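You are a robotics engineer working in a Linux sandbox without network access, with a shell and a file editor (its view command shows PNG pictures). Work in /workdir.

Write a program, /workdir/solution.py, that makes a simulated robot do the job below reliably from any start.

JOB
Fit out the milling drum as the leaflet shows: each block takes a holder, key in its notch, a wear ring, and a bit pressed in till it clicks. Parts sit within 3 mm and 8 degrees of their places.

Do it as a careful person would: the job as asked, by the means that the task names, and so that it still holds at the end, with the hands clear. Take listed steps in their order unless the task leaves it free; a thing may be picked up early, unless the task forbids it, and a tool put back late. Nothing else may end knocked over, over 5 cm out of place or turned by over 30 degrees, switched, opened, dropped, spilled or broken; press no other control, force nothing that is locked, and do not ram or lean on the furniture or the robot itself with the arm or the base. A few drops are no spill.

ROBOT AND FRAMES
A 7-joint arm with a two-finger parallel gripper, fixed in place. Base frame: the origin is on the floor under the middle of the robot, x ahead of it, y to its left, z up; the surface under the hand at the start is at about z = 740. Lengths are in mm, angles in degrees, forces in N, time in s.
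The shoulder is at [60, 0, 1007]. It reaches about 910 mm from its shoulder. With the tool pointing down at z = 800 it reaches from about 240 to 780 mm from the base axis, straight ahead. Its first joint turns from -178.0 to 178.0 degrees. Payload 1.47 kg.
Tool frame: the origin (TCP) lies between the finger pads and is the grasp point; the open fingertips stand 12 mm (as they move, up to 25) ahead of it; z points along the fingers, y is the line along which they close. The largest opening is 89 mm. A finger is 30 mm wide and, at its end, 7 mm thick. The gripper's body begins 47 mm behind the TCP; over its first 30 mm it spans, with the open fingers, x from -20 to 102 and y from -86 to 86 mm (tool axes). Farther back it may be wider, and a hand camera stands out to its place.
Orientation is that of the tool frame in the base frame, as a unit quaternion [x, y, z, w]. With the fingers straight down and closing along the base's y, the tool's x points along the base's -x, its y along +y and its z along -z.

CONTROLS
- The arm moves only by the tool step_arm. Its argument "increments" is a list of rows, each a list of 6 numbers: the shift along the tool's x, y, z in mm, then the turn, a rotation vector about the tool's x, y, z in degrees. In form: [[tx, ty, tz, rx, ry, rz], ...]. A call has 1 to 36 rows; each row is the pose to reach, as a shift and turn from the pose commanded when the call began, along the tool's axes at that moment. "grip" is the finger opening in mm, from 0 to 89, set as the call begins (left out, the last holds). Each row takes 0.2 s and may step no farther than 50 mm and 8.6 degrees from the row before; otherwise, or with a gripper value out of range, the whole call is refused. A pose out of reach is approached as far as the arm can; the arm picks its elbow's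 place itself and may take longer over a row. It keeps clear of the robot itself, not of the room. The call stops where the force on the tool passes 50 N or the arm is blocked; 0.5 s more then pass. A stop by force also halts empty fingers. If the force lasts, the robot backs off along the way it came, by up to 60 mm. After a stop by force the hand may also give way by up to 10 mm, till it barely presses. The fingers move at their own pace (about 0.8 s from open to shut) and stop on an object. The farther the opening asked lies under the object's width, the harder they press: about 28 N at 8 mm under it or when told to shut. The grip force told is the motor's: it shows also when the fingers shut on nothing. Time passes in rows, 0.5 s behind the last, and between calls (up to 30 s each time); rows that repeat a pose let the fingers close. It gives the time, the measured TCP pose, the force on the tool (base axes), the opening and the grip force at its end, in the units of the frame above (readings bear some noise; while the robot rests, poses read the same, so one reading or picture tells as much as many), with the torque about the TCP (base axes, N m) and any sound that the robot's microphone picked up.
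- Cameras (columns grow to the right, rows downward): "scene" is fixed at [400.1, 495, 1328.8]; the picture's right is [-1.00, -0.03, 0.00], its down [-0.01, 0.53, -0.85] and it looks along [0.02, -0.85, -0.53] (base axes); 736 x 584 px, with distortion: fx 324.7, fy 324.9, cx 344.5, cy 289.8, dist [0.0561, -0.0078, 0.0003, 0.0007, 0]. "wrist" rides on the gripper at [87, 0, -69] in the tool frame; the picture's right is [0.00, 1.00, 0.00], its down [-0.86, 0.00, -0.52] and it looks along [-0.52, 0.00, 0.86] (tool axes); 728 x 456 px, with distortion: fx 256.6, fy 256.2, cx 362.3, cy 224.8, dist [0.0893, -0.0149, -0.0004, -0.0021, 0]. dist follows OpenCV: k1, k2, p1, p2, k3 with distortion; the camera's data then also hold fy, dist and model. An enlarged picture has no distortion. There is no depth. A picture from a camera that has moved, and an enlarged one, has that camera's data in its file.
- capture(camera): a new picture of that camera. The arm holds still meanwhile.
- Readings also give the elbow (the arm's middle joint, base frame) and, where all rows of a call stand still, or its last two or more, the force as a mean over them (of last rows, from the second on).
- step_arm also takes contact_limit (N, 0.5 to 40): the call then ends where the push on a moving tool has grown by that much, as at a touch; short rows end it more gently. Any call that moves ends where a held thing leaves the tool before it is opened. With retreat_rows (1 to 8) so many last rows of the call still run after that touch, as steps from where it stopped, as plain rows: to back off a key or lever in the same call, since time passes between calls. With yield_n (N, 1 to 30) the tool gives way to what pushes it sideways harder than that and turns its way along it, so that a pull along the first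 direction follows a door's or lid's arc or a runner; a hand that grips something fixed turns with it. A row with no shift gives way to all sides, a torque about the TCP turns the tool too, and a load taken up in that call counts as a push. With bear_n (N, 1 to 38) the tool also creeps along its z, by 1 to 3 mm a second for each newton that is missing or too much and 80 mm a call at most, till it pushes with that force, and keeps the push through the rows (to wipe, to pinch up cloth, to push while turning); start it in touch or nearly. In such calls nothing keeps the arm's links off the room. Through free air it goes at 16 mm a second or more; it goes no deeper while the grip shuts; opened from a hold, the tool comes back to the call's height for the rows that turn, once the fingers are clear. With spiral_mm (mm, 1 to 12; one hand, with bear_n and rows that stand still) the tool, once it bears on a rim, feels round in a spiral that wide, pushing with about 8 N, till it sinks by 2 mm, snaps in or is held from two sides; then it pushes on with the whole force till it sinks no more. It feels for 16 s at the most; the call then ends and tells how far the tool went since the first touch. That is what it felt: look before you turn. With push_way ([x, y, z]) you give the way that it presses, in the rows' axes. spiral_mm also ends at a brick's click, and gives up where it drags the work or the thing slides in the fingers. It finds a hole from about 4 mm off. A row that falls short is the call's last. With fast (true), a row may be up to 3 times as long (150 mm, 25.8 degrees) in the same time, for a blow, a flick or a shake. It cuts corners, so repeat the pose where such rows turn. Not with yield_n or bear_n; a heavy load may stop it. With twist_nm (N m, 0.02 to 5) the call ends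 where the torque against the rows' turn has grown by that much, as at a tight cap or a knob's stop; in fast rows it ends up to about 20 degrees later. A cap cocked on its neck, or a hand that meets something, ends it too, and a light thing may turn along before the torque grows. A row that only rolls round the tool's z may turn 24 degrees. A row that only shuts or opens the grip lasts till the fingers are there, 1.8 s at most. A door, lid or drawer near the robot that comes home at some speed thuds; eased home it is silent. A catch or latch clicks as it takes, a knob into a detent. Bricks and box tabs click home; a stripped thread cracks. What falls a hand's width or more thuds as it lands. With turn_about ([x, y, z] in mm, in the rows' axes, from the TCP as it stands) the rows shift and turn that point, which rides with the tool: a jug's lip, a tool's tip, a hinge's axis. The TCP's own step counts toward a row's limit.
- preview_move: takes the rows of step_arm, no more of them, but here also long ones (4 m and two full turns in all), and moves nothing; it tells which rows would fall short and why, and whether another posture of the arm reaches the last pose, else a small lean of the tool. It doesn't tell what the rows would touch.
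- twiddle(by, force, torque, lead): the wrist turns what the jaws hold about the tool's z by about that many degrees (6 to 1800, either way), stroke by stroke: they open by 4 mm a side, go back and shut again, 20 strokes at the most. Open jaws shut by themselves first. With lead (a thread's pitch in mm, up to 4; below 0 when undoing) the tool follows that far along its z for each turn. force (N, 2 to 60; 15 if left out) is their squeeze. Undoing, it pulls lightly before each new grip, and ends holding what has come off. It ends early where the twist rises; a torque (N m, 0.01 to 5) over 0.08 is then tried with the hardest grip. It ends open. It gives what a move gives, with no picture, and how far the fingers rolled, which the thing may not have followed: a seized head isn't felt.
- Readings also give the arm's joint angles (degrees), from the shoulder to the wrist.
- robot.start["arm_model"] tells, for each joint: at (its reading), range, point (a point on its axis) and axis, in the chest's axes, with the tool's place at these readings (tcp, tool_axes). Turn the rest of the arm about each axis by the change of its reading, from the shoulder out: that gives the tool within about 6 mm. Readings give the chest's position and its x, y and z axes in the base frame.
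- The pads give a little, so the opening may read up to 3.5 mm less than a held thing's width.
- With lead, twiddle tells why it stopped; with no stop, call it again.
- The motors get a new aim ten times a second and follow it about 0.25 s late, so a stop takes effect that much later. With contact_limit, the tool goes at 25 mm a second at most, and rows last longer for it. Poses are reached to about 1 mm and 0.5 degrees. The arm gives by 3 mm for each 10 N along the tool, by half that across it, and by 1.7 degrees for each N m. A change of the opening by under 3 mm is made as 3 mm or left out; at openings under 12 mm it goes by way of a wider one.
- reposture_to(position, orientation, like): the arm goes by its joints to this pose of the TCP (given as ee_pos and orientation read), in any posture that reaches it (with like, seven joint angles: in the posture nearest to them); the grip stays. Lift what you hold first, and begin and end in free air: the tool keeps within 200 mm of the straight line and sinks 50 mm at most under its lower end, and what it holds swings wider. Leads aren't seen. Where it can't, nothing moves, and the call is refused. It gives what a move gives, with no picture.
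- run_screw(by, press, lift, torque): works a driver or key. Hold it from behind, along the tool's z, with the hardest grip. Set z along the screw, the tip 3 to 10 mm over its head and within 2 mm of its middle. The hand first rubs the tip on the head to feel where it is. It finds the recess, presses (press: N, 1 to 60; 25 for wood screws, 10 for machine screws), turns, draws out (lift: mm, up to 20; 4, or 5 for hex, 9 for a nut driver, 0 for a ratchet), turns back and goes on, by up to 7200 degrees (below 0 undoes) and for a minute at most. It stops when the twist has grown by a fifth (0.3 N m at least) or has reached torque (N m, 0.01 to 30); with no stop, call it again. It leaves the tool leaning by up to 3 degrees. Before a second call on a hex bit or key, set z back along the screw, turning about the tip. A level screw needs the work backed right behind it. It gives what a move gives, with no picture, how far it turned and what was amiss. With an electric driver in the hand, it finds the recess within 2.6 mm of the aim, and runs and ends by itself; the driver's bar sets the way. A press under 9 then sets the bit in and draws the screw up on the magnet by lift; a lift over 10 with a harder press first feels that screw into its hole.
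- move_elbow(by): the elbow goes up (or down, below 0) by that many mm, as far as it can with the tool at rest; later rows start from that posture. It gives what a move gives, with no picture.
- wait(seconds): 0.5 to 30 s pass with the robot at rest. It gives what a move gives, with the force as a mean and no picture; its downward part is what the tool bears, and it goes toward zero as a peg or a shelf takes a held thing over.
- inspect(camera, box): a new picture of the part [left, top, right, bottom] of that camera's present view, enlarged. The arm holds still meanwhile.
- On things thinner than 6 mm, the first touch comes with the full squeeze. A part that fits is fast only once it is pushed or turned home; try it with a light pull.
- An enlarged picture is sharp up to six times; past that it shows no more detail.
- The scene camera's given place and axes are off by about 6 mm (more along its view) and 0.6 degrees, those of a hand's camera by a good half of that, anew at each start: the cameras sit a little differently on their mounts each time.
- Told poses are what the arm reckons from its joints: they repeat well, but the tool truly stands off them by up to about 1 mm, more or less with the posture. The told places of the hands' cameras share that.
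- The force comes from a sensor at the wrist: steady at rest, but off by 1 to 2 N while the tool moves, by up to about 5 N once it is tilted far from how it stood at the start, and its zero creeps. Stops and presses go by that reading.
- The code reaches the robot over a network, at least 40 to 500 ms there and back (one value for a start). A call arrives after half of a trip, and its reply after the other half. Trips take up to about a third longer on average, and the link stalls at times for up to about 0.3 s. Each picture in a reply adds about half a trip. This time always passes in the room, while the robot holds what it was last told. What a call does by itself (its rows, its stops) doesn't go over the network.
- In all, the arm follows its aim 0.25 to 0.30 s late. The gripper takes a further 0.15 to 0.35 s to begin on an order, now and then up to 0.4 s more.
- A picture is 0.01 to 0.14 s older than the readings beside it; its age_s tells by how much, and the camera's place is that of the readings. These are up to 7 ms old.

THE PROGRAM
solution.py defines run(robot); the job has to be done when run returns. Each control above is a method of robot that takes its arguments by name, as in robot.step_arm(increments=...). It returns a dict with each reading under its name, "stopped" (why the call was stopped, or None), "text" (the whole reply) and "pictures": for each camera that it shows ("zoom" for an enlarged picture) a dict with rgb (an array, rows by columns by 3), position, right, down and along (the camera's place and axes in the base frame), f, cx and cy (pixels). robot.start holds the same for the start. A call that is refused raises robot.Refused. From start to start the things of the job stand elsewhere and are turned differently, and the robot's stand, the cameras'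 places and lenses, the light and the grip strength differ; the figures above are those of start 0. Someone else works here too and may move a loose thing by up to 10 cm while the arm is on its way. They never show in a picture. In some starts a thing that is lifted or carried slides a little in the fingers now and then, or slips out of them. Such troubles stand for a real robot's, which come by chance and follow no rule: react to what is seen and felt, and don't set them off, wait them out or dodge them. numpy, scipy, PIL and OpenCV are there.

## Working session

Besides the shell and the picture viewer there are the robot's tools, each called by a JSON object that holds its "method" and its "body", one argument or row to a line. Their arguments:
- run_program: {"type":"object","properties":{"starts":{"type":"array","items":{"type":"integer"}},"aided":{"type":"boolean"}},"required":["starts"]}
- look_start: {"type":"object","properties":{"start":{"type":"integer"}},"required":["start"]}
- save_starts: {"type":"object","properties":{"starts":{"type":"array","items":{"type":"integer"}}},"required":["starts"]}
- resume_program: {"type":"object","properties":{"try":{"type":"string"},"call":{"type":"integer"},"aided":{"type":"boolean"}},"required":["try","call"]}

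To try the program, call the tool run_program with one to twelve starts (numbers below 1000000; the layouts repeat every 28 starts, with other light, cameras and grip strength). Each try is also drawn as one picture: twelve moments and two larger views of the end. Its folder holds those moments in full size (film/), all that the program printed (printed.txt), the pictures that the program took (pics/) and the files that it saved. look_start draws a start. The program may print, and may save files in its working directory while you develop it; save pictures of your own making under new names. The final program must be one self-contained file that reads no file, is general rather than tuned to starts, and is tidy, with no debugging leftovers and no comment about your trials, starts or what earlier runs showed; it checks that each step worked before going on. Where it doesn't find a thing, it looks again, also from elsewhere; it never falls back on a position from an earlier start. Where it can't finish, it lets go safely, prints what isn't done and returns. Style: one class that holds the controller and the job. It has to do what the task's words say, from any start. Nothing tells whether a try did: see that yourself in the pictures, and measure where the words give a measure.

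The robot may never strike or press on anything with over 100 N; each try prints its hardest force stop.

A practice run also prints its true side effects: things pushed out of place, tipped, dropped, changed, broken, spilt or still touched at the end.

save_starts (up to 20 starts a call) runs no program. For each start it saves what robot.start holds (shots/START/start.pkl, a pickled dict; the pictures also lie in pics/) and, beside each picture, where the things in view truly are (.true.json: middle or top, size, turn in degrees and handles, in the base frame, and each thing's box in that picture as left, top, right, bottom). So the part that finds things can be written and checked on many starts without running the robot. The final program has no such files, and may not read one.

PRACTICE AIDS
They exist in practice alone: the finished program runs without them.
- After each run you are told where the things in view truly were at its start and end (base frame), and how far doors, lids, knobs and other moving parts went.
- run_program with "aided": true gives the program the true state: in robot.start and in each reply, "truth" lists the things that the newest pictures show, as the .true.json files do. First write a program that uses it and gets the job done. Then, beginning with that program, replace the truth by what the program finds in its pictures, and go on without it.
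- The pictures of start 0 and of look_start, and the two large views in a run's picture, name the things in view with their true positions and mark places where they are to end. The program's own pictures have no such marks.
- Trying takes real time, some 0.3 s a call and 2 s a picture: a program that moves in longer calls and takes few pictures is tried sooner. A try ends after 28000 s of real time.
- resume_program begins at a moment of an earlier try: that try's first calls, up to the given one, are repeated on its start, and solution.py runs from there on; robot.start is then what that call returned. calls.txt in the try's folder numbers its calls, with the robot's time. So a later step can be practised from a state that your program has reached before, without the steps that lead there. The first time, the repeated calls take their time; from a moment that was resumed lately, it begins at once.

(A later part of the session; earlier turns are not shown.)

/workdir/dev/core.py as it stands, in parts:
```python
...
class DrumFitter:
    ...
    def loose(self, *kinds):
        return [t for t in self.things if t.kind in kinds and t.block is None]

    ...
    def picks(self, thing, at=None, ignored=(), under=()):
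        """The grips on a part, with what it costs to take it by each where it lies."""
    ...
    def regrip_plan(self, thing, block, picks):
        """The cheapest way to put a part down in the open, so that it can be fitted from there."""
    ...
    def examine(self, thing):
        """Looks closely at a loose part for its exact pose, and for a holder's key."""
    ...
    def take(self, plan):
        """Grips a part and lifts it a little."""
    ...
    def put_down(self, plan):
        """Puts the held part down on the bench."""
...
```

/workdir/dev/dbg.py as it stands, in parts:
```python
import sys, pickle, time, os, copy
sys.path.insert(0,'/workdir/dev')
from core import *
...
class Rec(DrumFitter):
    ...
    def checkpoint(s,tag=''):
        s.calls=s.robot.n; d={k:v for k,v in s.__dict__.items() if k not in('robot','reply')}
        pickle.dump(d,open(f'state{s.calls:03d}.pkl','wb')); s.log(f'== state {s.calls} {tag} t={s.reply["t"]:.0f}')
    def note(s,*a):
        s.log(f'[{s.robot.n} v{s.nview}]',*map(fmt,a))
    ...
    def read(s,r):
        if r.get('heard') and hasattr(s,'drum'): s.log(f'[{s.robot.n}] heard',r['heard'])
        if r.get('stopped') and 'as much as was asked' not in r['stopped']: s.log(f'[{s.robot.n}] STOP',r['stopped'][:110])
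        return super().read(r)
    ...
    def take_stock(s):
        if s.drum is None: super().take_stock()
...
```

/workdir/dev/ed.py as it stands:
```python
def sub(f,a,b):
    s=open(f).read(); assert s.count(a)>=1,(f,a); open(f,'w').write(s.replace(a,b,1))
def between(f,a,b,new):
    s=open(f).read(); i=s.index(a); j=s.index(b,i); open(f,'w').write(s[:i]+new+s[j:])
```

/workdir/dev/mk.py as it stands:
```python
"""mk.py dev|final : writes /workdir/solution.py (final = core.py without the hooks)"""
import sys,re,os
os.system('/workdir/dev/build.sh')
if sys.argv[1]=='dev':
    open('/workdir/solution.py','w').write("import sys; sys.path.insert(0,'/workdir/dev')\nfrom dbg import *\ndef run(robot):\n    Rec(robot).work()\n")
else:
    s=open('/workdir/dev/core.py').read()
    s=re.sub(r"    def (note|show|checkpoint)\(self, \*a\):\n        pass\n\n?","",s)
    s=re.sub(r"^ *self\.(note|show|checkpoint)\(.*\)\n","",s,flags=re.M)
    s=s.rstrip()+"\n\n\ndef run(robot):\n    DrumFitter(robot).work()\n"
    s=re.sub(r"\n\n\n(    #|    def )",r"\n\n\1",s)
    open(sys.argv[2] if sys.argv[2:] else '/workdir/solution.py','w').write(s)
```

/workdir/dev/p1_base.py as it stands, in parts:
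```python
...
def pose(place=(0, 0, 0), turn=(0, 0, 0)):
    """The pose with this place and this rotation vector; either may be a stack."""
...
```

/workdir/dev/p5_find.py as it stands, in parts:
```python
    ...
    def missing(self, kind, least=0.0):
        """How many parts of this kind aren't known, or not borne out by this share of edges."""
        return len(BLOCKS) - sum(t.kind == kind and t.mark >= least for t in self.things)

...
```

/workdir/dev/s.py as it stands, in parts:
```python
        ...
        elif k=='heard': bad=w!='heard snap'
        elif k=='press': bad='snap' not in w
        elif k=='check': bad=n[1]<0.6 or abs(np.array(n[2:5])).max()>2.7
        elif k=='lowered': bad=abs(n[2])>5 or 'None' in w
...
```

```bash
cd /workdir; cat > solution.py <<'E'
import sys; sys.path.insert(0,'/workdir/dev')
from dbg import *
def run(robot):
    J=Rec(robot); J.take_stock()
    t=min(J.loose('holder'),key=lambda t:abs(t.pose[2,2])); J.examine(t)
    poses,w,c=J.picks(t); c[:-2]=np.inf
    plan=J.regrip_plan(t,0,(poses,w,c)); 
    if plan.cost==np.inf: print('none'); return
    J.note('plan',plan)
    try:
        J.take(plan); J.put_down(plan); J.examine(t)
    except Trouble as e: print(e)
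    print(open('log.txt').read().split('found')[-1])
E
```

```text
(no output)
```

{"method": "run_program", "body": {
  "starts": [41,47]
}}

```text
start 41: the program ran to its end; ended at 116 s after 74 calls; force stops 0; side effects: none; picture: runs/026_start41/film.png
truly, at the start (base frame, mm): bit holder middle [158.0, 370.0, 781.0], turned 1.0 degrees; wear ring middle [649.0, 35.0, 745.0], turned 76.0 degrees; bit holder middle [115.0, 447.0, 781.0], turned -20.0 degrees; wear ring middle [267.0, 304.0, 745.0], turned 1.0 degrees; bit holder middle [-3.0, 569.0, 781.0], turned -141.0 degrees; wear ring middle [804.0, 215.0, 745.0], turned 49.0 degrees; bit holder middle [258.0, 690.0, 760.0], turned -121.0 degrees; wear ring middle [420.0, 90.0, 745.0], turned 9.0 degrees; cutter bit middle [819.0, 170.0, 759.0], turned 61.0 degrees; cutter bit middle [489.0, 160.0, 759.0], turned -104.0 degrees; cutter bit middle [736.0, 296.0, 759.0], turned 18.0 degrees; cutter bit middle [535.0, 187.0, 759.0], turned -93.0 degrees
truly, at the end (base frame, mm): wear ring middle [649.0, 35.0, 745.0], turned 76.0 degrees; bit holder middle [115.0, 447.0, 781.0], turned -20.0 degrees; wear ring middle [267.0, 304.0, 745.0], turned 1.0 degrees; bit holder middle [-3.0, 569.0, 781.0], turned -141.0 degrees; wear ring middle [804.0, 215.0, 745.0], turned 49.0 degrees; bit holder middle [25.0, 633.0, 761.0], turned -49.0 degrees; wear ring middle [420.0, 90.0, 745.0], turned 9.0 degrees; cutter bit middle [819.0, 170.0, 759.0], turned 61.0 degrees; cutter bit middle [489.0, 160.0, 759.0], turned -104.0 degrees; cutter bit middle [736.0, 296.0, 759.0], turned 18.0 degrees; cutter bit middle [535.0, 187.0, 759.0], turned -93.0 degrees; holder block middle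 [124.0, 597.0, 758.0], turned -45.0 degrees
the holder isn't where it was
 [np.int64(0), np.int64(0), np.int64(0)]
[40 v19] refit holder 0.75 [-0.5 -0.  -0.2][ 0.6 -0.5 -0. ]
[44 v20] refit holder 0.70 [-0.  0. -0.][-0. -0.  0.]
[44 v20] key 8.60 0.00
[44 v20] refit holder 0.75 [-0.1  0.  -0. ][ 0.   0.1 -0.2]
[44 v20] plan shift holder at [293. 668. 763.] tilt 90 cost 16.1 pitch 135 w83 goal [ -4. 737. 766.] 0.0
[48 v21] refit holder 0.78 [-0.  -0.1  0.1][-0.   0.1  0. ]
[49 v21] down [ 0.2 -0.3 -1.1][ 0.  -0.1 -0. ] None
[50 v21] grip 82.90 83.00 [0.1, 0.3, 2.6]
[51 v21] lift 82.90 [0.1, 0.0, -6.1] None [ 0.  0. 30.]
[55 v22] in hand 0.72 [ 0.3 -0.6  0.5][ 0.2  0.1 -0.2]
[57 v22] lowered [-0.   0.3 -4. ][-0.   0.2  0. ] stopped in row 9: the force on the tool changed by as much a
[74 v25] refit holder 0.02 [-0.9 -1.7  0.5][-1.4  0.8  0. ]
[74 v25] second thoughts 0.05 [-47.9   7.7  60.6][-21.3 103.4 -24.4]

start 47: the program ran to its end; ended at 148 s after 84 calls; force stops 0; side effects: none; picture: runs/026_start47/film.png
truly, at the start (base frame, mm): bit holder middle [241.0, 658.0, 781.0], turned -120.0 degrees; wear ring middle [389.0, 132.0, 745.0], turned 74.0 degrees; bit holder middle [360.0, 582.0, 781.0], turned -172.0 degrees; wear ring middle [855.0, 177.0, 745.0], turned -121.0 degrees; bit holder middle [180.0, 379.0, 781.0], turned -42.0 degrees; wear ring middle [815.0, 352.0, 745.0], turned 172.0 degrees; bit holder middle [95.0, 401.0, 760.0], turned -32.0 degrees; wear ring middle [580.0, 76.0, 745.0], turned 140.0 degrees; cutter bit middle [494.0, 98.0, 759.0], turned 32.0 degrees; cutter bit middle [627.0, -27.0, 759.0], turned -36.0 degrees; cutter bit middle [424.0, 102.0, 759.0], turned 8.0 degrees; cutter bit middle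 [816.0, 360.0, 768.0], turned -20.0 degrees; holder block middle [152.0, 577.0, 758.0], turned -45.0 degrees
truly, at the end (base frame, mm): bit holder middle [241.0, 658.0, 781.0], turned -120.0 degrees; wear ring middle [389.0, 132.0, 745.0], turned 74.0 degrees; bit holder middle [360.0, 582.0, 781.0], turned -172.0 degrees; wear ring middle [855.0, 177.0, 745.0], turned -121.0 degrees; bit holder middle [180.0, 379.0, 781.0], turned -42.0 degrees; wear ring middle [815.0, 352.0, 745.0], turned 172.0 degrees; bit holder middle [-18.0, 687.0, 760.0], turned 7.0 degrees; wear ring middle [580.0, 76.0, 745.0], turned 140.0 degrees; cutter bit middle [494.0, 98.0, 759.0], turned 32.0 degrees; cutter bit middle [627.0, -27.0, 759.0], turned -36.0 degrees; cutter bit middle [424.0, 102.0, 759.0], turned 8.0 degrees; cutter bit middle [816.0, 360.0, 768.0], turned -20.0 degrees; holder block middle [152.0, 577.0, 758.0], turned -45.0 degrees
 [np.int64(0), np.int64(0), np.int64(0)]
[46 v19] refit holder 0.80 [-0.1  0.3  0.2][-0.2 -0.1 -0. ]
[48 v20] refit holder 0.71 [ 0.  0. -0.][-0.  0. -0.]
[48 v20] key 42.15 0.00
[48 v20] refit holder 0.81 [ 0.   0.  -0.1][ 0.  -0.   1.2]
[48 v20] plan shift holder at [119. 435. 763.] tilt 90 cost 15.7 pitch 135 w83 goal [-20. 728. 762.] 0.0
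[53 v21] refit holder 0.79 [ 0.1 -0.1 -0.2][ 0.   0.1 -0. ]
[54 v21] down [-0.9  0.4  0. ][0.4 0.2 0.1] None
[55 v21] grip 83.20 83.00 [0.0, 0.0, -0.3]
[56 v21] lift 83.20 [-0.3, 0.3, -6.4] None [39. 39. 30.]
[61 v22] in hand 0.77 [ 0.   0.5 -0.3][0.  0.2 0. ]
[63 v22] lowered [-0.6 -0.6 -4.3][ 0.2 -0.  -0.3] stopped in row 8: the force on the tool changed by as much a
[81 v25] refit holder 0.79 [ 0.3 -0.5  0.5][-0.2 -0.1 -0. ]
[84 v26] refit holder 0.69 [-0. -0. -0.][ 0.  0. -0.]
[84 v26] key 35.87 0.00
[84 v26] refit holder 0.80 [-0.1 -0.1 -0. ][-0.1  0.1  2.3]
```

```bash
cd /workdir; python3 dev/mk.py dev; sed -i 's/return len(BLOCKS) - sum(t.kind == kind and t.mark >= least for t in self.things)/return len(BLOCKS) - len([t for t in self.things if t.kind == kind and t.mark >= least])/' dev/p5_find.py; python3 dev/mk.py dev; python3 - <<'E'
import sys; sys.path.insert(0,'/workdir/dev')
from ed import *
sub('/workdir/dev/dbg.py',"""        pickle.dump(d,open(f'state{s.calls:03d}.pkl','wb')); s.log""","""        s.log""")
sub('/workdir/dev/s.py',"elif k=='press': bad='snap' not in w","elif k=='press': bad='snap' not in w")
sub('/workdir/dev/s.py',"abs(np.array(n[2:5])).max()>2.7","abs(np.array(n[2:5])).max()>1.8")
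E
rm -rf runs/01[4-9]_* runs/02[01]_start*/v*.pkl; cat solution.py
```

```text
import sys; sys.path.insert(0,'/workdir/dev')
from dbg import *
def run(robot):
    Rec(robot).work()
```

{"method": "run_program", "body": {
  "starts": [21,22,23,24,25,26,38,61,68,71,73,64]
}}

```text
start 21: the program ran to its end; ended at 931 s after 457 calls; force stops 1, the hardest at 50 N; side effects: none; picture: runs/027_start21/film.png
truly, at the start (base frame, mm): bit holder middle [597.0, 425.0, 781.0], turned 14.0 degrees; wear ring middle [330.0, -275.0, 745.0], turned 66.0 degrees; bit holder middle [628.0, 261.0, 781.0], turned -153.0 degrees; wear ring middle [374.0, -178.0, 745.0], turned 93.0 degrees; bit holder middle [283.0, 224.0, 781.0], turned -170.0 degrees; wear ring middle [412.0, -366.0, 745.0], turned 47.0 degrees; bit holder middle [494.0, 559.0, 781.0], turned -96.0 degrees; wear ring middle [332.0, -73.0, 745.0], turned -159.0 degrees; cutter bit middle [359.0, 22.0, 759.0], turned 83.0 degrees; cutter bit middle [643.0, -239.0, 759.0], turned 15.0 degrees; cutter bit middle [310.0, -166.0, 759.0], turned -79.0 degrees; cutter bit middle [298.0, -114.0, 759.0], turned 102.0 degrees; bit block middle [541.0, -196.0, 760.0], turned -112.0 degrees
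truly, at the end (base frame, mm): bit holder middle [480.0, 140.0, 874.0], turned -89.0 degrees; wear ring middle [502.0, 60.0, 903.0], turned 53.0 degrees; bit holder middle [551.0, -20.0, 853.0], turned -90.0 degrees; wear ring middle [542.0, -20.0, 892.0], turned 123.0 degrees; bit holder middle [516.0, 60.0, 865.0], turned -91.0 degrees; wear ring middle [462.0, 140.0, 911.0], turned 168.0 degrees; bit holder middle [443.0, 220.0, 879.0], turned -91.0 degrees; wear ring middle [421.0, 220.0, 914.0], turned -59.0 degrees; cutter bit middle [417.0, 220.0, 922.0], turned 22.0 degrees; cutter bit middle [540.0, -20.0, 902.0], turned -56.0 degrees; cutter bit middle [499.0, 60.0, 913.0], turned 132.0 degrees; cutter bit middle [458.0, 140.0, 919.0], turned -53.0 degrees; bit block middle [541.0, -196.0, 760.0], turned -112.0 degrees; leaflet middle [851.0, 148.0, 873.0], turned -86.0 degrees
The drum is fitted out.

start 22: the program ran to its end; ended at 1037 s after 535 calls; force stops 0; side effects: none; picture: runs/027_start22/film.png
truly, at the start (base frame, mm): bit holder middle [124.0, 496.0, 781.0], turned 123.0 degrees; wear ring middle [519.0, 20.0, 745.0], turned -157.0 degrees; bit holder middle [228.0, 483.0, 781.0], turned 172.0 degrees; wear ring middle [629.0, 378.0, 745.0], turned 142.0 degrees; bit holder middle [227.0, 279.0, 781.0], turned 89.0 degrees; wear ring middle [350.0, 184.0, 745.0], turned -168.0 degrees; bit holder middle [209.0, 685.0, 781.0], turned 23.0 degrees; wear ring middle [778.0, -24.0, 745.0], turned 132.0 degrees; cutter bit middle [490.0, -8.0, 759.0], turned -172.0 degrees; cutter bit middle [611.0, -85.0, 759.0], turned 136.0 degrees; cutter bit middle [533.0, 144.0, 759.0], turned -77.0 degrees; cutter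 bit middle [784.0, 211.0, 759.0], turned -49.0 degrees; bit block middle [665.0, 132.0, 760.0], turned -36.0 degrees
truly, at the end (base frame, mm): bit holder middle [381.0, 367.0, 874.0], turned -45.0 degrees; wear ring middle [369.0, 355.0, 911.0], turned -126.0 degrees; bit holder middle [463.0, 336.0, 865.0], turned -45.0 degrees; wear ring middle [538.0, 298.0, 892.0], turned 128.0 degrees; bit holder middle [545.0, 304.0, 852.0], turned -45.0 degrees; wear ring middle [454.0, 327.0, 904.0], turned -155.0 degrees; bit holder middle [299.0, 398.0, 879.0], turned -45.0 degrees; wear ring middle [283.0, 382.0, 914.0], turned 92.0 degrees; cutter bit middle [537.0, 296.0, 901.0], turned 4.0 degrees; cutter bit middle [452.0, 325.0, 914.0], turned 84.0 degrees; cutter bit middle [280.0, 379.0, 922.0], turned 126.0 degrees; cutter bit middle [366.0, 352.0, 920.0], turned 70.0 degrees; leaflet middle [692.0, 562.0, 873.0], turned -43.0 degrees; bit block middle [665.0, 132.0, 760.0], turned -36.0 degrees
Setback: the bit doesn't sit right.
Setback: the bit doesn't sit right.
Setback: the bit doesn't sit right.
Setback: the bit doesn't sit right.
Setback: the bit doesn't sit right.
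Setback: the bit doesn't sit right.
Setback: the bit doesn't sit right.
Setback: the bit doesn't sit right.
The drum is fitted out.

start 23: the program ran to its end; ended at 1258 s after 522 calls; force stops 0; side effects: none; picture: runs/027_start23/film.png
truly, at the start (base frame, mm): bit holder middle [474.0, 317.0, 781.0], turned -81.0 degrees; wear ring middle [486.0, -345.0, 745.0], turned -145.0 degrees; bit holder middle [409.0, 237.0, 781.0], turned 142.0 degrees; wear ring middle [432.0, 8.0, 745.0], turned 162.0 degrees; bit holder middle [422.0, 118.0, 781.0], turned -167.0 degrees; wear ring middle [428.0, -87.0, 745.0], turned 155.0 degrees; bit holder middle [431.0, 508.0, 781.0], turned -79.0 degrees; wear ring middle [771.0, -279.0, 745.0], turned 57.0 degrees; cutter bit middle [546.0, -149.0, 759.0], turned -172.0 degrees; cutter bit middle [644.0, -293.0, 759.0], turned -51.0 degrees; cutter bit middle [576.0, -276.0, 759.0], turned -56.0 degrees; cutter bit middle [419.0, -230.0, 759.0], turned 140.0 degrees
truly, at the end (base frame, mm): bit holder middle [579.0, 140.0, 874.0], turned -90.0 degrees; wear ring middle [522.0, 220.0, 914.0], turned 42.0 degrees; bit holder middle [616.0, 60.0, 865.0], turned -90.0 degrees; wear ring middle [641.0, -20.0, 892.0], turned -152.0 degrees; bit holder middle [650.0, -20.0, 852.0], turned -89.0 degrees; wear ring middle [602.0, 60.0, 903.0], turned -127.0 degrees; bit holder middle [543.0, 220.0, 879.0], turned -90.0 degrees; wear ring middle [562.0, 140.0, 911.0], turned -167.0 degrees; cutter bit middle [546.0, -149.0, 759.0], turned -172.0 degrees; cutter bit middle [558.0, 140.0, 920.0], turned 60.0 degrees; cutter bit middle [599.0, 59.0, 913.0], turned -125.0 degrees; cutter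 bit middle [639.0, -21.0, 901.0], turned -95.0 degrees; leaflet middle [855.0, 54.0, 873.0], turned -97.0 degrees; bit block middle [634.0, -180.0, 760.0], turned -92.0 degrees
Setback: found no way to take a bit.
Setback: found no way to take a bit.
Setback: found no way to take a bit.
Setback: found no way to take a bit.
Setback: found no way to take a bit.
Setback: found no way to take a bit.
Setback: found no way to take a bit.
Setback: found no way to take a bit.
Setback: found no way to take a bit.
Not done: the bit of block 4.

start 24: the program ran to its end; ended at 908 s after 468 calls; force stops 0; side effects: none; picture: runs/027_start24/film.png
truly, at the start (base frame, mm): bit holder middle [71.0, 429.0, 781.0], turned 167.0 degrees; wear ring middle [290.0, 237.0, 745.0], turned 11.0 degrees; bit holder middle [168.0, 629.0, 781.0], turned 139.0 degrees; wear ring middle [634.0, 178.0, 745.0], turned -120.0 degrees; bit holder middle [194.0, 340.0, 781.0], turned -152.0 degrees; wear ring middle [510.0, 12.0, 745.0], turned -176.0 degrees; bit holder middle [159.0, 753.0, 781.0], turned 114.0 degrees; wear ring middle [470.0, 162.0, 745.0], turned -150.0 degrees; cutter bit middle [697.0, 205.0, 759.0], turned -113.0 degrees; cutter bit middle [467.0, 163.0, 764.0], turned -107.0 degrees; cutter bit middle [572.0, 152.0, 759.0], turned -86.0 degrees; cutter bit middle [626.0, 373.0, 759.0], turned -27.0 degrees; bit block middle [559.0, 260.0, 760.0], turned -59.0 degrees
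truly, at the end (base frame, mm): bit holder middle [275.0, 473.0, 874.0], turned -45.0 degrees; wear ring middle [432.0, 404.0, 892.0], turned -52.0 degrees; bit holder middle [358.0, 442.0, 865.0], turned -44.0 degrees; wear ring middle [348.0, 433.0, 904.0], turned -117.0 degrees; bit holder middle [439.0, 410.0, 852.0], turned -44.0 degrees; wear ring middle [263.0, 461.0, 911.0], turned -130.0 degrees; bit holder middle [193.0, 504.0, 879.0], turned -45.0 degrees; wear ring middle [178.0, 489.0, 914.0], turned 49.0 degrees; cutter bit middle [430.0, 403.0, 902.0], turned -53.0 degrees; cutter bit middle [346.0, 431.0, 913.0], turned 129.0 degrees; cutter bit middle [174.0, 486.0, 922.0], turned 51.0 degrees; cutter bit middle [260.0, 458.0, 920.0], turned 21.0 degrees; leaflet middle [488.0, 658.0, 873.0], turned -59.0 degrees; bit block middle [559.0, 260.0, 760.0], turned -59.0 degrees
The drum is fitted out.

start 25: the program ran to its end; ended at 1131 s after 584 calls; force stops 0; side effects: none; picture: runs/027_start25/film.png
truly, at the start (base frame, mm): bit holder middle [393.0, 208.0, 781.0], turned 27.0 degrees; wear ring middle [359.0, -375.0, 745.0], turned -72.0 degrees; bit holder middle [534.0, 321.0, 781.0], turned 139.0 degrees; wear ring middle [476.0, -234.0, 745.0], turned 115.0 degrees; bit holder middle [617.0, 485.0, 781.0], turned 58.0 degrees; wear ring middle [523.0, -403.0, 745.0], turned -55.0 degrees; bit holder middle [373.0, 464.0, 781.0], turned -32.0 degrees; wear ring middle [385.0, -245.0, 745.0], turned -149.0 degrees; cutter bit middle [344.0, -99.0, 759.0], turned 44.0 degrees; cutter bit middle [725.0, -312.0, 759.0], turned -164.0 degrees; cutter bit middle [645.0, -190.0, 759.0], turned 17.0 degrees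; cutter bit middle [463.0, -295.0, 759.0], turned -74.0 degrees
truly, at the end (base frame, mm): bit holder middle [600.0, -70.0, 852.0], turned -90.0 degrees; wear ring middle [512.0, 90.0, 911.0], turned -32.0 degrees; bit holder middle [566.0, 10.0, 865.0], turned -90.0 degrees; wear ring middle [591.0, -70.0, 892.0], turned -81.0 degrees; bit holder middle [529.0, 90.0, 874.0], turned -90.0 degrees; wear ring middle [471.0, 170.0, 914.0], turned 41.0 degrees; bit holder middle [493.0, 170.0, 879.0], turned -90.0 degrees; wear ring middle [552.0, 10.0, 903.0], turned 33.0 degrees; cutter bit middle [508.0, 90.0, 920.0], turned -2.0 degrees; cutter bit middle [589.0, -70.0, 903.0], turned -69.0 degrees; cutter bit middle [466.0, 170.0, 922.0], turned -8.0 degrees; cutter bit middle [549.0, 10.0, 913.0], turned -114.0 degrees; leaflet middle [870.0, 151.0, 873.0], turned -88.0 degrees; bit block middle [590.0, -285.0, 760.0], turned -90.0 degrees
Setback: the ring slipped out of the fingers.
Setback: the fingers didn't get a true hold of the ring.
Setback: the fingers didn't get a true hold of the ring.
Setback: found no way to take a ring.
Setback: found no way to take a ring.
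Setback: the bit isn't where it was.
The drum is fitted out.

start 26: the program ran to its end; ended at 1880 s after 780 calls; force stops 1, the hardest at 50 N; side effects: none; picture: runs/027_start26/film.png
truly, at the start (base frame, mm): bit holder middle [145.0, 638.0, 781.0], turned -109.0 degrees; wear ring middle [663.0, 54.0, 745.0], turned -36.0 degrees; bit holder middle [257.0, 425.0, 781.0], turned 149.0 degrees; wear ring middle [492.0, 163.0, 745.0], turned 8.0 degrees; bit holder middle [136.0, 476.0, 781.0], turned 118.0 degrees; wear ring middle [836.0, 20.0, 745.0], turned 75.0 degrees; bit holder middle [81.0, 554.0, 781.0], turned -123.0 degrees; wear ring middle [636.0, 174.0, 745.0], turned -7.0 degrees; cutter bit middle [738.0, -10.0, 759.0], turned 100.0 degrees; cutter bit middle [684.0, 190.0, 759.0], turned -44.0 degrees; cutter bit middle [572.0, -18.0, 759.0], turned 168.0 degrees; cutter bit middle [654.0, 414.0, 759.0], turned -78.0 degrees; holder block middle [230.0, 562.0, 758.0], turned -45.0 degrees
truly, at the end (base frame, mm): bit holder middle [452.0, 367.0, 874.0], turned -44.0 degrees; wear ring middle [525.0, 327.0, 903.0], turned -66.0 degrees; bit holder middle [616.0, 305.0, 853.0], turned -44.0 degrees; wear ring middle [609.0, 298.0, 892.0], turned 69.0 degrees; bit holder middle [534.0, 336.0, 865.0], turned -46.0 degrees; wear ring middle [440.0, 355.0, 911.0], turned -101.0 degrees; bit holder middle [369.0, 398.0, 879.0], turned -45.0 degrees; wear ring middle [702.0, 20.0, 745.0], turned 37.0 degrees; cutter bit middle [437.0, 352.0, 920.0], turned 71.0 degrees; cutter bit middle [753.0, 253.0, 759.0], turned -64.0 degrees; cutter bit middle [607.0, 296.0, 901.0], turned -52.0 degrees; cutter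 bit middle [522.0, 325.0, 912.0], turned 88.0 degrees; bit block middle [760.0, 145.0, 760.0], turned -45.0 degrees; leaflet middle [711.0, 612.0, 873.0], turned -52.0 degrees
Setback: the ring slipped out of the fingers.
Setback: had to look for a ring.
Setback: had to look for a ring.
Setback: had to look for a ring.
Setback: had to look for a ring.
Setback: had to look for a ring.
Setback: had to look for a ring.
Setback: had to look for a ring.
Setback: had to look for a ring.
Setback: the fingers didn't get a true hold of the bit.
Setback: the fingers didn't get a true hold of the bit.
Setback: the fingers didn't get a true hold of the bit.
Setback: the fingers didn't get a true hold of the bit.
Setback: the fingers didn't get a true hold of the bit.
Setback: the fingers didn't get a true hold of the bit.
Setback: the fingers didn't get a true hold of the bit.
Not done: the ring of block 4, the bit of block 4.

start 38: the program ran to its end; ended at 991 s after 513 calls; force stops 0; side effects: none; picture: runs/027_start38/film.png
truly, at the start (base frame, mm): bit holder middle [528.0, 567.0, 781.0], turned 108.0 degrees; wear ring middle [723.0, -51.0, 745.0], turned 131.0 degrees; bit holder middle [435.0, 363.0, 781.0], turned 75.0 degrees; wear ring middle [488.0, -296.0, 745.0], turned 166.0 degrees; bit holder middle [673.0, 479.0, 781.0], turned -52.0 degrees; wear ring middle [475.0, -210.0, 745.0], turned 61.0 degrees; bit holder middle [391.0, 148.0, 781.0], turned -42.0 degrees; wear ring middle [496.0, -141.0, 745.0], turned -144.0 degrees; cutter bit middle [423.0, 54.0, 759.0], turned -62.0 degrees; cutter bit middle [376.0, -166.0, 759.0], turned 147.0 degrees; cutter bit middle [427.0, -42.0, 759.0], turned -66.0 degrees; cutter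 bit middle [369.0, -310.0, 759.0], turned 55.0 degrees
truly, at the end (base frame, mm): bit holder middle [580.0, 140.0, 874.0], turned -89.0 degrees; wear ring middle [522.0, 220.0, 914.0], turned 112.0 degrees; bit holder middle [543.0, 220.0, 879.0], turned -90.0 degrees; wear ring middle [562.0, 140.0, 911.0], turned 148.0 degrees; bit holder middle [616.0, 60.0, 865.0], turned -90.0 degrees; wear ring middle [602.0, 60.0, 903.0], turned 92.0 degrees; bit holder middle [651.0, -20.0, 853.0], turned -92.0 degrees; wear ring middle [642.0, -21.0, 892.0], turned -128.0 degrees; cutter bit middle [558.0, 140.0, 920.0], turned 11.0 degrees; cutter bit middle [599.0, 60.0, 913.0], turned -126.0 degrees; cutter bit middle [516.0, 220.0, 922.0], turned -14.0 degrees; cutter bit middle [639.0, -20.0, 901.0], turned -147.0 degrees; leaflet middle [920.0, -20.0, 873.0], turned -89.0 degrees; bit block middle [640.0, -235.0, 760.0], turned -90.0 degrees
Setback: the holder slipped out of the fingers.
The drum is fitted out.

start 61: the program ran to its end; ended at 1302 s after 559 calls; force stops 0; side effects: none; picture: runs/027_start61/film.png
truly, at the start (base frame, mm): bit holder middle [434.0, 547.0, 791.0], turned -93.0 degrees; wear ring middle [342.0, 109.0, 745.0], turned 5.0 degrees; bit holder middle [405.0, 797.0, 781.0], turned 45.0 degrees; wear ring middle [260.0, 52.0, 745.0], turned 72.0 degrees; bit holder middle [308.0, 458.0, 781.0], turned -98.0 degrees; wear ring middle [349.0, -52.0, 745.0], turned -59.0 degrees; bit holder middle [260.0, 668.0, 781.0], turned -105.0 degrees; wear ring middle [449.0, -60.0, 745.0], turned -48.0 degrees; cutter bit middle [291.0, -89.0, 759.0], turned 46.0 degrees; cutter bit middle [581.0, 154.0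, 759.0], turned 86.0 degrees; cutter bit middle [229.0, -45.0, 759.0], turned 92.0 degrees; cutter bit middle [598.0, 223.0, 759.0], turned -8.0 degrees; bit block middle [505.0, 59.0, 760.0], turned -83.0 degrees
truly, at the end (base frame, mm): bit holder middle [466.0, 310.0, 865.0], turned -91.0 degrees; wear ring middle [412.0, 390.0, 911.0], turned 109.0 degrees; bit holder middle [393.0, 470.0, 879.0], turned -90.0 degrees; wear ring middle [372.0, 470.0, 914.0], turned 58.0 degrees; bit holder middle [501.0, 230.0, 853.0], turned -91.0 degrees; wear ring middle [453.0, 310.0, 904.0], turned -99.0 degrees; bit holder middle [430.0, 390.0, 874.0], turned -90.0 degrees; wear ring middle [492.0, 230.0, 892.0], turned 28.0 degrees; cutter bit middle [449.0, 310.0, 913.0], turned -51.0 degrees; cutter bit middle [489.0, 230.0, 901.0], turned -67.0 degrees; cutter bit middle [408.0, 390.0, 920.0], turned -9.0 degrees; cutter bit middle [366.0, 470.0, 922.0], turned 10.0 degrees; bit block middle [505.0, 59.0, 760.0], turned -83.0 degrees; leaflet middle [777.0, 307.0, 873.0], turned -92.0 degrees
Setback: the holder slid too far in the fingers.
Setback: the block doesn't look as it should.
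Setback: the bit doesn't sit right.
The drum is fitted out.

start 68: the program ran to its end; ended at 8 s after 5 calls; force stops 0; side effects: none; picture: runs/027_start68/film.png
truly, at the start (base frame, mm): bit holder middle [339.0, 122.0, 781.0], turned -166.0 degrees; wear ring middle [296.0, 22.0, 745.0], turned -178.0 degrees; bit holder middle [491.0, 508.0, 765.0], turned -23.0 degrees; wear ring middle [317.0, -201.0, 745.0], turned 65.0 degrees; bit holder middle [286.0, -29.0, 760.0], turned -99.0 degrees; wear ring middle [403.0, -373.0, 745.0], turned 166.0 degrees; bit holder middle [335.0, 389.0, 781.0], turned 162.0 degrees; wear ring middle [391.0, -266.0, 745.0], turned -172.0 degrees; cutter bit middle [753.0, -50.0, 759.0], turned 43.0 degrees; cutter bit middle [744.0, -133.0, 759.0], turned 50.0 degrees; cutter bit middle [402.0, -381.0, 768.0], turned -167.0 degrees; cutter bit middle [669.0, -369.0, 759.0], turned -50.0 degrees
truly, at the end (base frame, mm): bit holder middle [339.0, 122.0, 781.0], turned -166.0 degrees; wear ring middle [296.0, 22.0, 745.0], turned -178.0 degrees; bit holder middle [491.0, 508.0, 765.0], turned -23.0 degrees; wear ring middle [317.0, -201.0, 745.0], turned 65.0 degrees; bit holder middle [286.0, -29.0, 760.0], turned -99.0 degrees; wear ring middle [403.0, -373.0, 745.0], turned 166.0 degrees; bit holder middle [335.0, 389.0, 781.0], turned 162.0 degrees; wear ring middle [391.0, -266.0, 745.0], turned -172.0 degrees; cutter bit middle [753.0, -50.0, 759.0], turned 43.0 degrees; cutter bit middle [744.0, -133.0, 759.0], turned 50.0 degrees; cutter bit middle [402.0, -381.0, 768.0], turned -167.0 degrees; cutter bit middle [669.0, -369.0, 759.0], turned -50.0 degrees
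Giving up: the arm didn't get where it was sent (the arm is in its own way).
Not done: the holder of block 1, the holder of block 2, the holder of block 3, the holder of block 4, the ring of block 1, the ring of block 2, the ring of block 3, the ring of block 4, the bit of block 1, the bit of block 2, the bit of block 3, the bit of block 4.

start 71: the program ran to its end; ended at 969 s after 513 calls; force stops 0; side effects: none; picture: runs/027_start71/film.png
truly, at the start (base frame, mm): bit holder middle [387.0, 105.0, 781.0], turned 109.0 degrees; wear ring middle [480.0, -349.0, 745.0], turned -104.0 degrees; bit holder middle [467.0, 201.0, 761.0], turned -169.0 degrees; wear ring middle [407.0, -24.0, 745.0], turned 138.0 degrees; bit holder middle [613.0, 201.0, 781.0], turned -96.0 degrees; wear ring middle [516.0, -583.0, 745.0], turned -29.0 degrees; bit holder middle [581.0, 275.0, 781.0], turned -120.0 degrees; wear ring middle [635.0, -493.0, 745.0], turned 55.0 degrees; cutter bit middle [745.0, -77.0, 759.0], turned -132.0 degrees; cutter bit middle [345.0, -465.0, 759.0], turned 173.0 degrees; cutter bit middle [572.0, -531.0, 759.0], turned -154.0 degrees; cutter bit middle [386.0, -218.0, 759.0], turned -36.0 degrees
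truly, at the end (base frame, mm): bit holder middle [529.0, -10.0, 874.0], turned -89.0 degrees; wear ring middle [592.0, -171.0, 892.0], turned 166.0 degrees; bit holder middle [492.0, 70.0, 879.0], turned -90.0 degrees; wear ring middle [471.0, 70.0, 914.0], turned -74.0 degrees; bit holder middle [601.0, -171.0, 853.0], turned -89.0 degrees; wear ring middle [552.0, -90.0, 904.0], turned -31.0 degrees; bit holder middle [565.0, -90.0, 865.0], turned -90.0 degrees; wear ring middle [512.0, -10.0, 911.0], turned -122.0 degrees; cutter bit middle [589.0, -171.0, 902.0], turned -100.0 degrees; cutter bit middle [549.0, -90.0, 913.0], turned 31.0 degrees; cutter bit middle [508.0, -10.0, 919.0], turned 30.0 degrees; cutter bit middle [466.0, 70.0, 922.0], turned -10.0 degrees; leaflet middle [865.0, 21.0, 873.0], turned -76.0 degrees; bit block middle [590.0, -385.0, 760.0], turned -90.0 degrees
Setback: the holder isn't where it was.
The drum is fitted out.

start 73: the program ran to its end; ended at 1066 s after 555 calls; force stops 0; side effects: none; picture: runs/027_start73/film.png
truly, at the start (base frame, mm): bit holder middle [385.0, 231.0, 781.0], turned 109.0 degrees; wear ring middle [273.0, 42.0, 745.0], turned 77.0 degrees; bit holder middle [287.0, 273.0, 781.0], turned 105.0 degrees; wear ring middle [460.0, -254.0, 745.0], turned 163.0 degrees; bit holder middle [534.0, 399.0, 781.0], turned -47.0 degrees; wear ring middle [316.0, -202.0, 745.0], turned 125.0 degrees; bit holder middle [248.0, 115.0, 781.0], turned 152.0 degrees; wear ring middle [423.0, -380.0, 745.0], turned 140.0 degrees; cutter bit middle [479.0, -249.0, 769.0], turned -122.0 degrees; cutter bit middle [559.0, -208.0, 759.0], turned -51.0 degrees; cutter bit middle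 [447.0, -318.0, 759.0], turned -162.0 degrees; cutter bit middle [266.0, -319.0, 759.0], turned -113.0 degrees; bit block middle [567.0, -326.0, 760.0], turned -107.0 degrees
truly, at the end (base frame, mm): bit holder middle [501.0, -121.0, 853.0], turned -90.0 degrees; wear ring middle [412.0, 40.0, 911.0], turned -86.0 degrees; bit holder middle [466.0, -40.0, 865.0], turned -90.0 degrees; wear ring middle [371.0, 120.0, 914.0], turned -40.0 degrees; bit holder middle [392.0, 120.0, 879.0], turned -89.0 degrees; wear ring middle [492.0, -121.0, 892.0], turned -159.0 degrees; bit holder middle [429.0, 40.0, 874.0], turned -90.0 degrees; wear ring middle [452.0, -40.0, 903.0], turned -156.0 degrees; cutter bit middle [408.0, 40.0, 919.0], turned 33.0 degrees; cutter bit middle [365.0, 120.0, 922.0], turned 6.0 degrees; cutter bit middle [490.0, -121.0, 902.0], turned -66.0 degrees; cutter bit middle [449.0, -40.0, 913.0], turned 34.0 degrees; leaflet middle [751.0, 6.0, 873.0], turned -94.0 degrees; bit block middle [567.0, -326.0, 760.0], turned -107.0 degrees
Setback: the holder isn't where it was.
Setback: the holder isn't where it was.
The drum is fitted out.

start 64: the program ran to its end; ended at 1140 s after 496 calls; force stops 0; side effects: none; picture: runs/027_start64/film.png
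truly, at the start (base frame, mm): bit holder middle [336.0, 166.0, 781.0], turned 92.0 degrees; wear ring middle [486.0, -335.0, 745.0], turned -178.0 degrees; bit holder middle [394.0, 324.0, 781.0], turned 44.0 degrees; wear ring middle [405.0, -140.0, 745.0], turned 125.0 degrees; bit holder middle [508.0, 242.0, 791.0], turned -101.0 degrees; wear ring middle [417.0, 40.0, 745.0], turned -143.0 degrees; bit holder middle [403.0, 487.0, 781.0], turned -128.0 degrees; wear ring middle [688.0, -32.0, 745.0], turned 83.0 degrees; cutter bit middle [594.0, -139.0, 799.0], turned 58.0 degrees; cutter bit middle [681.0, 24.0, 759.0], turned 6.0 degrees; cutter bit middle [427.0, -236.0, 759.0], turned -112.0 degrees; cutter bit middle [609.0, -404.0, 759.0], turned -143.0 degrees; bit block middle [590.0, -285.0, 760.0], turned -90.0 degrees
truly, at the end (base frame, mm): bit holder middle [566.0, 10.0, 865.0], turned -89.0 degrees; wear ring middle [512.0, 90.0, 911.0], turned -143.0 degrees; bit holder middle [529.0, 90.0, 874.0], turned -89.0 degrees; wear ring middle [552.0, 10.0, 903.0], turned -84.0 degrees; bit holder middle [601.0, -70.0, 853.0], turned -90.0 degrees; wear ring middle [471.0, 170.0, 914.0], turned 27.0 degrees; bit holder middle [493.0, 170.0, 879.0], turned -89.0 degrees; wear ring middle [592.0, -70.0, 892.0], turned 97.0 degrees; cutter bit middle [590.0, -70.0, 902.0], turned 125.0 degrees; cutter bit middle [466.0, 170.0, 922.0], turned -89.0 degrees; cutter bit middle [549.0, 10.0, 913.0], turned 43.0 degrees; cutter bit middle [508.0, 90.0, 920.0], turned 47.0 degrees; leaflet middle [870.0, -7.0, 873.0], turned -90.0 degrees; bit block middle [590.0, -285.0, 760.0], turned -90.0 degrees
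Setback: the ring slipped out of the fingers.
Setback: the bit isn't where it was.
The drum is fitted out.
```

```bash
cd /workdir/dev; cat ../runs/027_start68/log.txt ../runs/027_start68/calls.txt | cut -c1-200; grep -B3 -A2 "50 N\|passe" ../runs/027_start2[16]/log.txt | cut -c17-190 | head -30; grep "\] press\|check bit" ../runs/027_start22/log.txt | sed 's/\[ */[/g; s/  */ /g' | cut -c1-130 | head -16
```

```text
[3 v1] short [-35.5  74.3 -33.7][-10.3  -0.  109.3] [-54. -46.  27. 119.  21.  93.  72.]
1 4.3 s reposture_to
2 6.2 s step_arm
3 7.3 s step_arm
4 8.2 s step_arm
t21/log.txt-== state 365 bit 1 t=732
t21/log.txt-[368 v82] press 12.00 [''] [-0.3, 0.0, 1.7] [  1.6   0.7 -12. ][0.2 0.1 0.1] [ -0.35  -0.76 -10.46]
t21/log.txt-[370] heard snap
t21/log.txt:[370] STOP stopped in row 21: the force on the tool passed its limit at 50 N (the readings are from after the stop); the 
t21/log.txt-[370 v82] press 0.94 ['', '', 'snap'] [0.4, 0.0, 0.3] [ 1.3  0.2 -0.9][-0.1 -0.1 -0. ] [ -0.35  -0.76 -10.46]
t21/log.txt-== state 371 bit 2 t=750

t26/log.txt-[630 v188] press 8.46 [''] [-1.1, -0.7, 2.3] [ 3.8  0.9 -8.5][-0.3  0.7 -0.2] [ -0.23   0.78 -13.03]
t26/log.txt-[632 v188] press 7.97 ['', '', ''] [-18.8, -13.4, 29.9] [ 4.7  0.5 -8. ][-0.1  0.6 -0. ] [ -0.23   0.78 -13.03]
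t26/log.txt-[633] heard snap
t26/log.txt:[633] STOP stopped in row 2: the force on the tool passed its limit at 50 N (the readings are from after the stop); the c
t26/log.txt-[634 v188] press -0.36 ['', '', '', 'snap', ''] [-15.4, -12.3, 22.8] [2.1 0.6 0.4][-0.   0.5  0.1] [ -0.23   0.78 -13.03]
t26/log.txt-== state 635 bit 2 t=1336
[329 v77] press 1.94 [''] [-5.8, -4.6, 11.2] [2.2 0.6 -1.9][-0. 0.3 -0.2] [0.87 -0.5 -2.61]
[331 v77] press -0.76 ['', '', 'snap'] [-10.4, -8.4, 19.0] [1.5 0.5 0.8][-0.2 0.4 0.3] [0.87 -0.5 -2.61]
[364 v82] press 0.73 ['snap'] [-5.8, -6.1, 9.9] [1.9 0.5 -0.7][-0.2 0.2 0.2] [0.46 1.04 -0.81]
[400 v87] press -0.21 [''] [-7.5, -6.1, 11.1] [2.1 -0.9 -0.2][0.2 0.2 -0. ] [0.17 1.05 -0.37]
[436 v92] press -1.24 [''] [-4.6, -5.8, 10.0] [3.6 -0.4 -0.3][0. 0.3 -0. ] [-1.41 0.8 -0.36]
[443 v94] check bit 3 0.78 [2.5 -0.6 -0.2] 1.03
[446 v94] press -1.44 [''] [-4.5, -5.0, 9.5] [3.8 -0.1 -0.1][0.4 0.2 -0.1] [-3.25 0.56 0.17]
[453 v96] check bit 3 0.78 [2.6 -0.6 -0. ] 1.26
[456 v96] press -0.85 [''] [-4.5, -7.4, 11.1] [2.8 -0.6 -0.3][0.1 0.2 0.4] [-3.56 0.58 0.04]
[463 v98] check bit 3 0.77 [2.3 -0.4 -0. ] 0.98
[466 v98] press -1.49 [''] [-4.5, -5.6, 9.9] [3.4 -0.1 0.1][0.2 -0.2 -0.1] [-2.97 0.61 0.04]
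[473 v100] check bit 3 0.79 [2.5 -0.5 0.1] 1.10
[476 v100] press -1.41 [''] [-4.9, -5.9, 10.9] [3.4 -1.1 0. ][0.3 0.1 -0.1] [-3.35 0.59 -0.09]
[483 v102] check bit 3 0.78 [2.5 -0.6 0.1] 1.25
[486 v102] press -1.09 [''] [-3.9, -5.9, 9.7] [3. -0.4 -0.2][0. 0.1 0.1] [-3.44 0.62 -0.07]
[493 v104] check bit 3 0.77 [2.8 -0.5 0.1] 1.41
```

```bash
cd /workdir; ls; ls dev; wc -l dev/p*.py
```

```text
dev
pics
runs
shots
solution.py
start0
view
__pycache__
build.sh
cache
core.py
cover.py
dbg.py
e1.py
ed.py
fit0.py
fit15.py
fitdrum.py
fitparts.py
grid.py
lib.py
m.py
mk.py
mont.py
off.py
p1_base.py
p2_arm.py
p3_cam.py
p4_move.py
p5_find.py
p6_plan.py
p7_hand.py
p8_job.py
res.sh
s.py
t1.py
t10.py
t11.py
t12.py
t13.py
t14.py
t15.py
t16.py
t17.py
t18.py
t19.py
t2.py
t20.py
t21.py
t22.py
t23.py
t24.py
t25.py
t26.py
t27.py
t28.py
t29.py
t3.py
t4.py
t5.py
t6.py
t7.py
t8.py
t9.py
top.py
tri.py
vv.py
x15.npy
x_drum.npy
   344 dev/p1_base.py
   142 dev/p2_arm.py
   180 dev/p3_cam.py
   238 dev/p4_move.py
   326 dev/p5_find.py
   284 dev/p6_plan.py
   344 dev/p7_hand.py
   164 dev/p8_job.py
  2022 total
```

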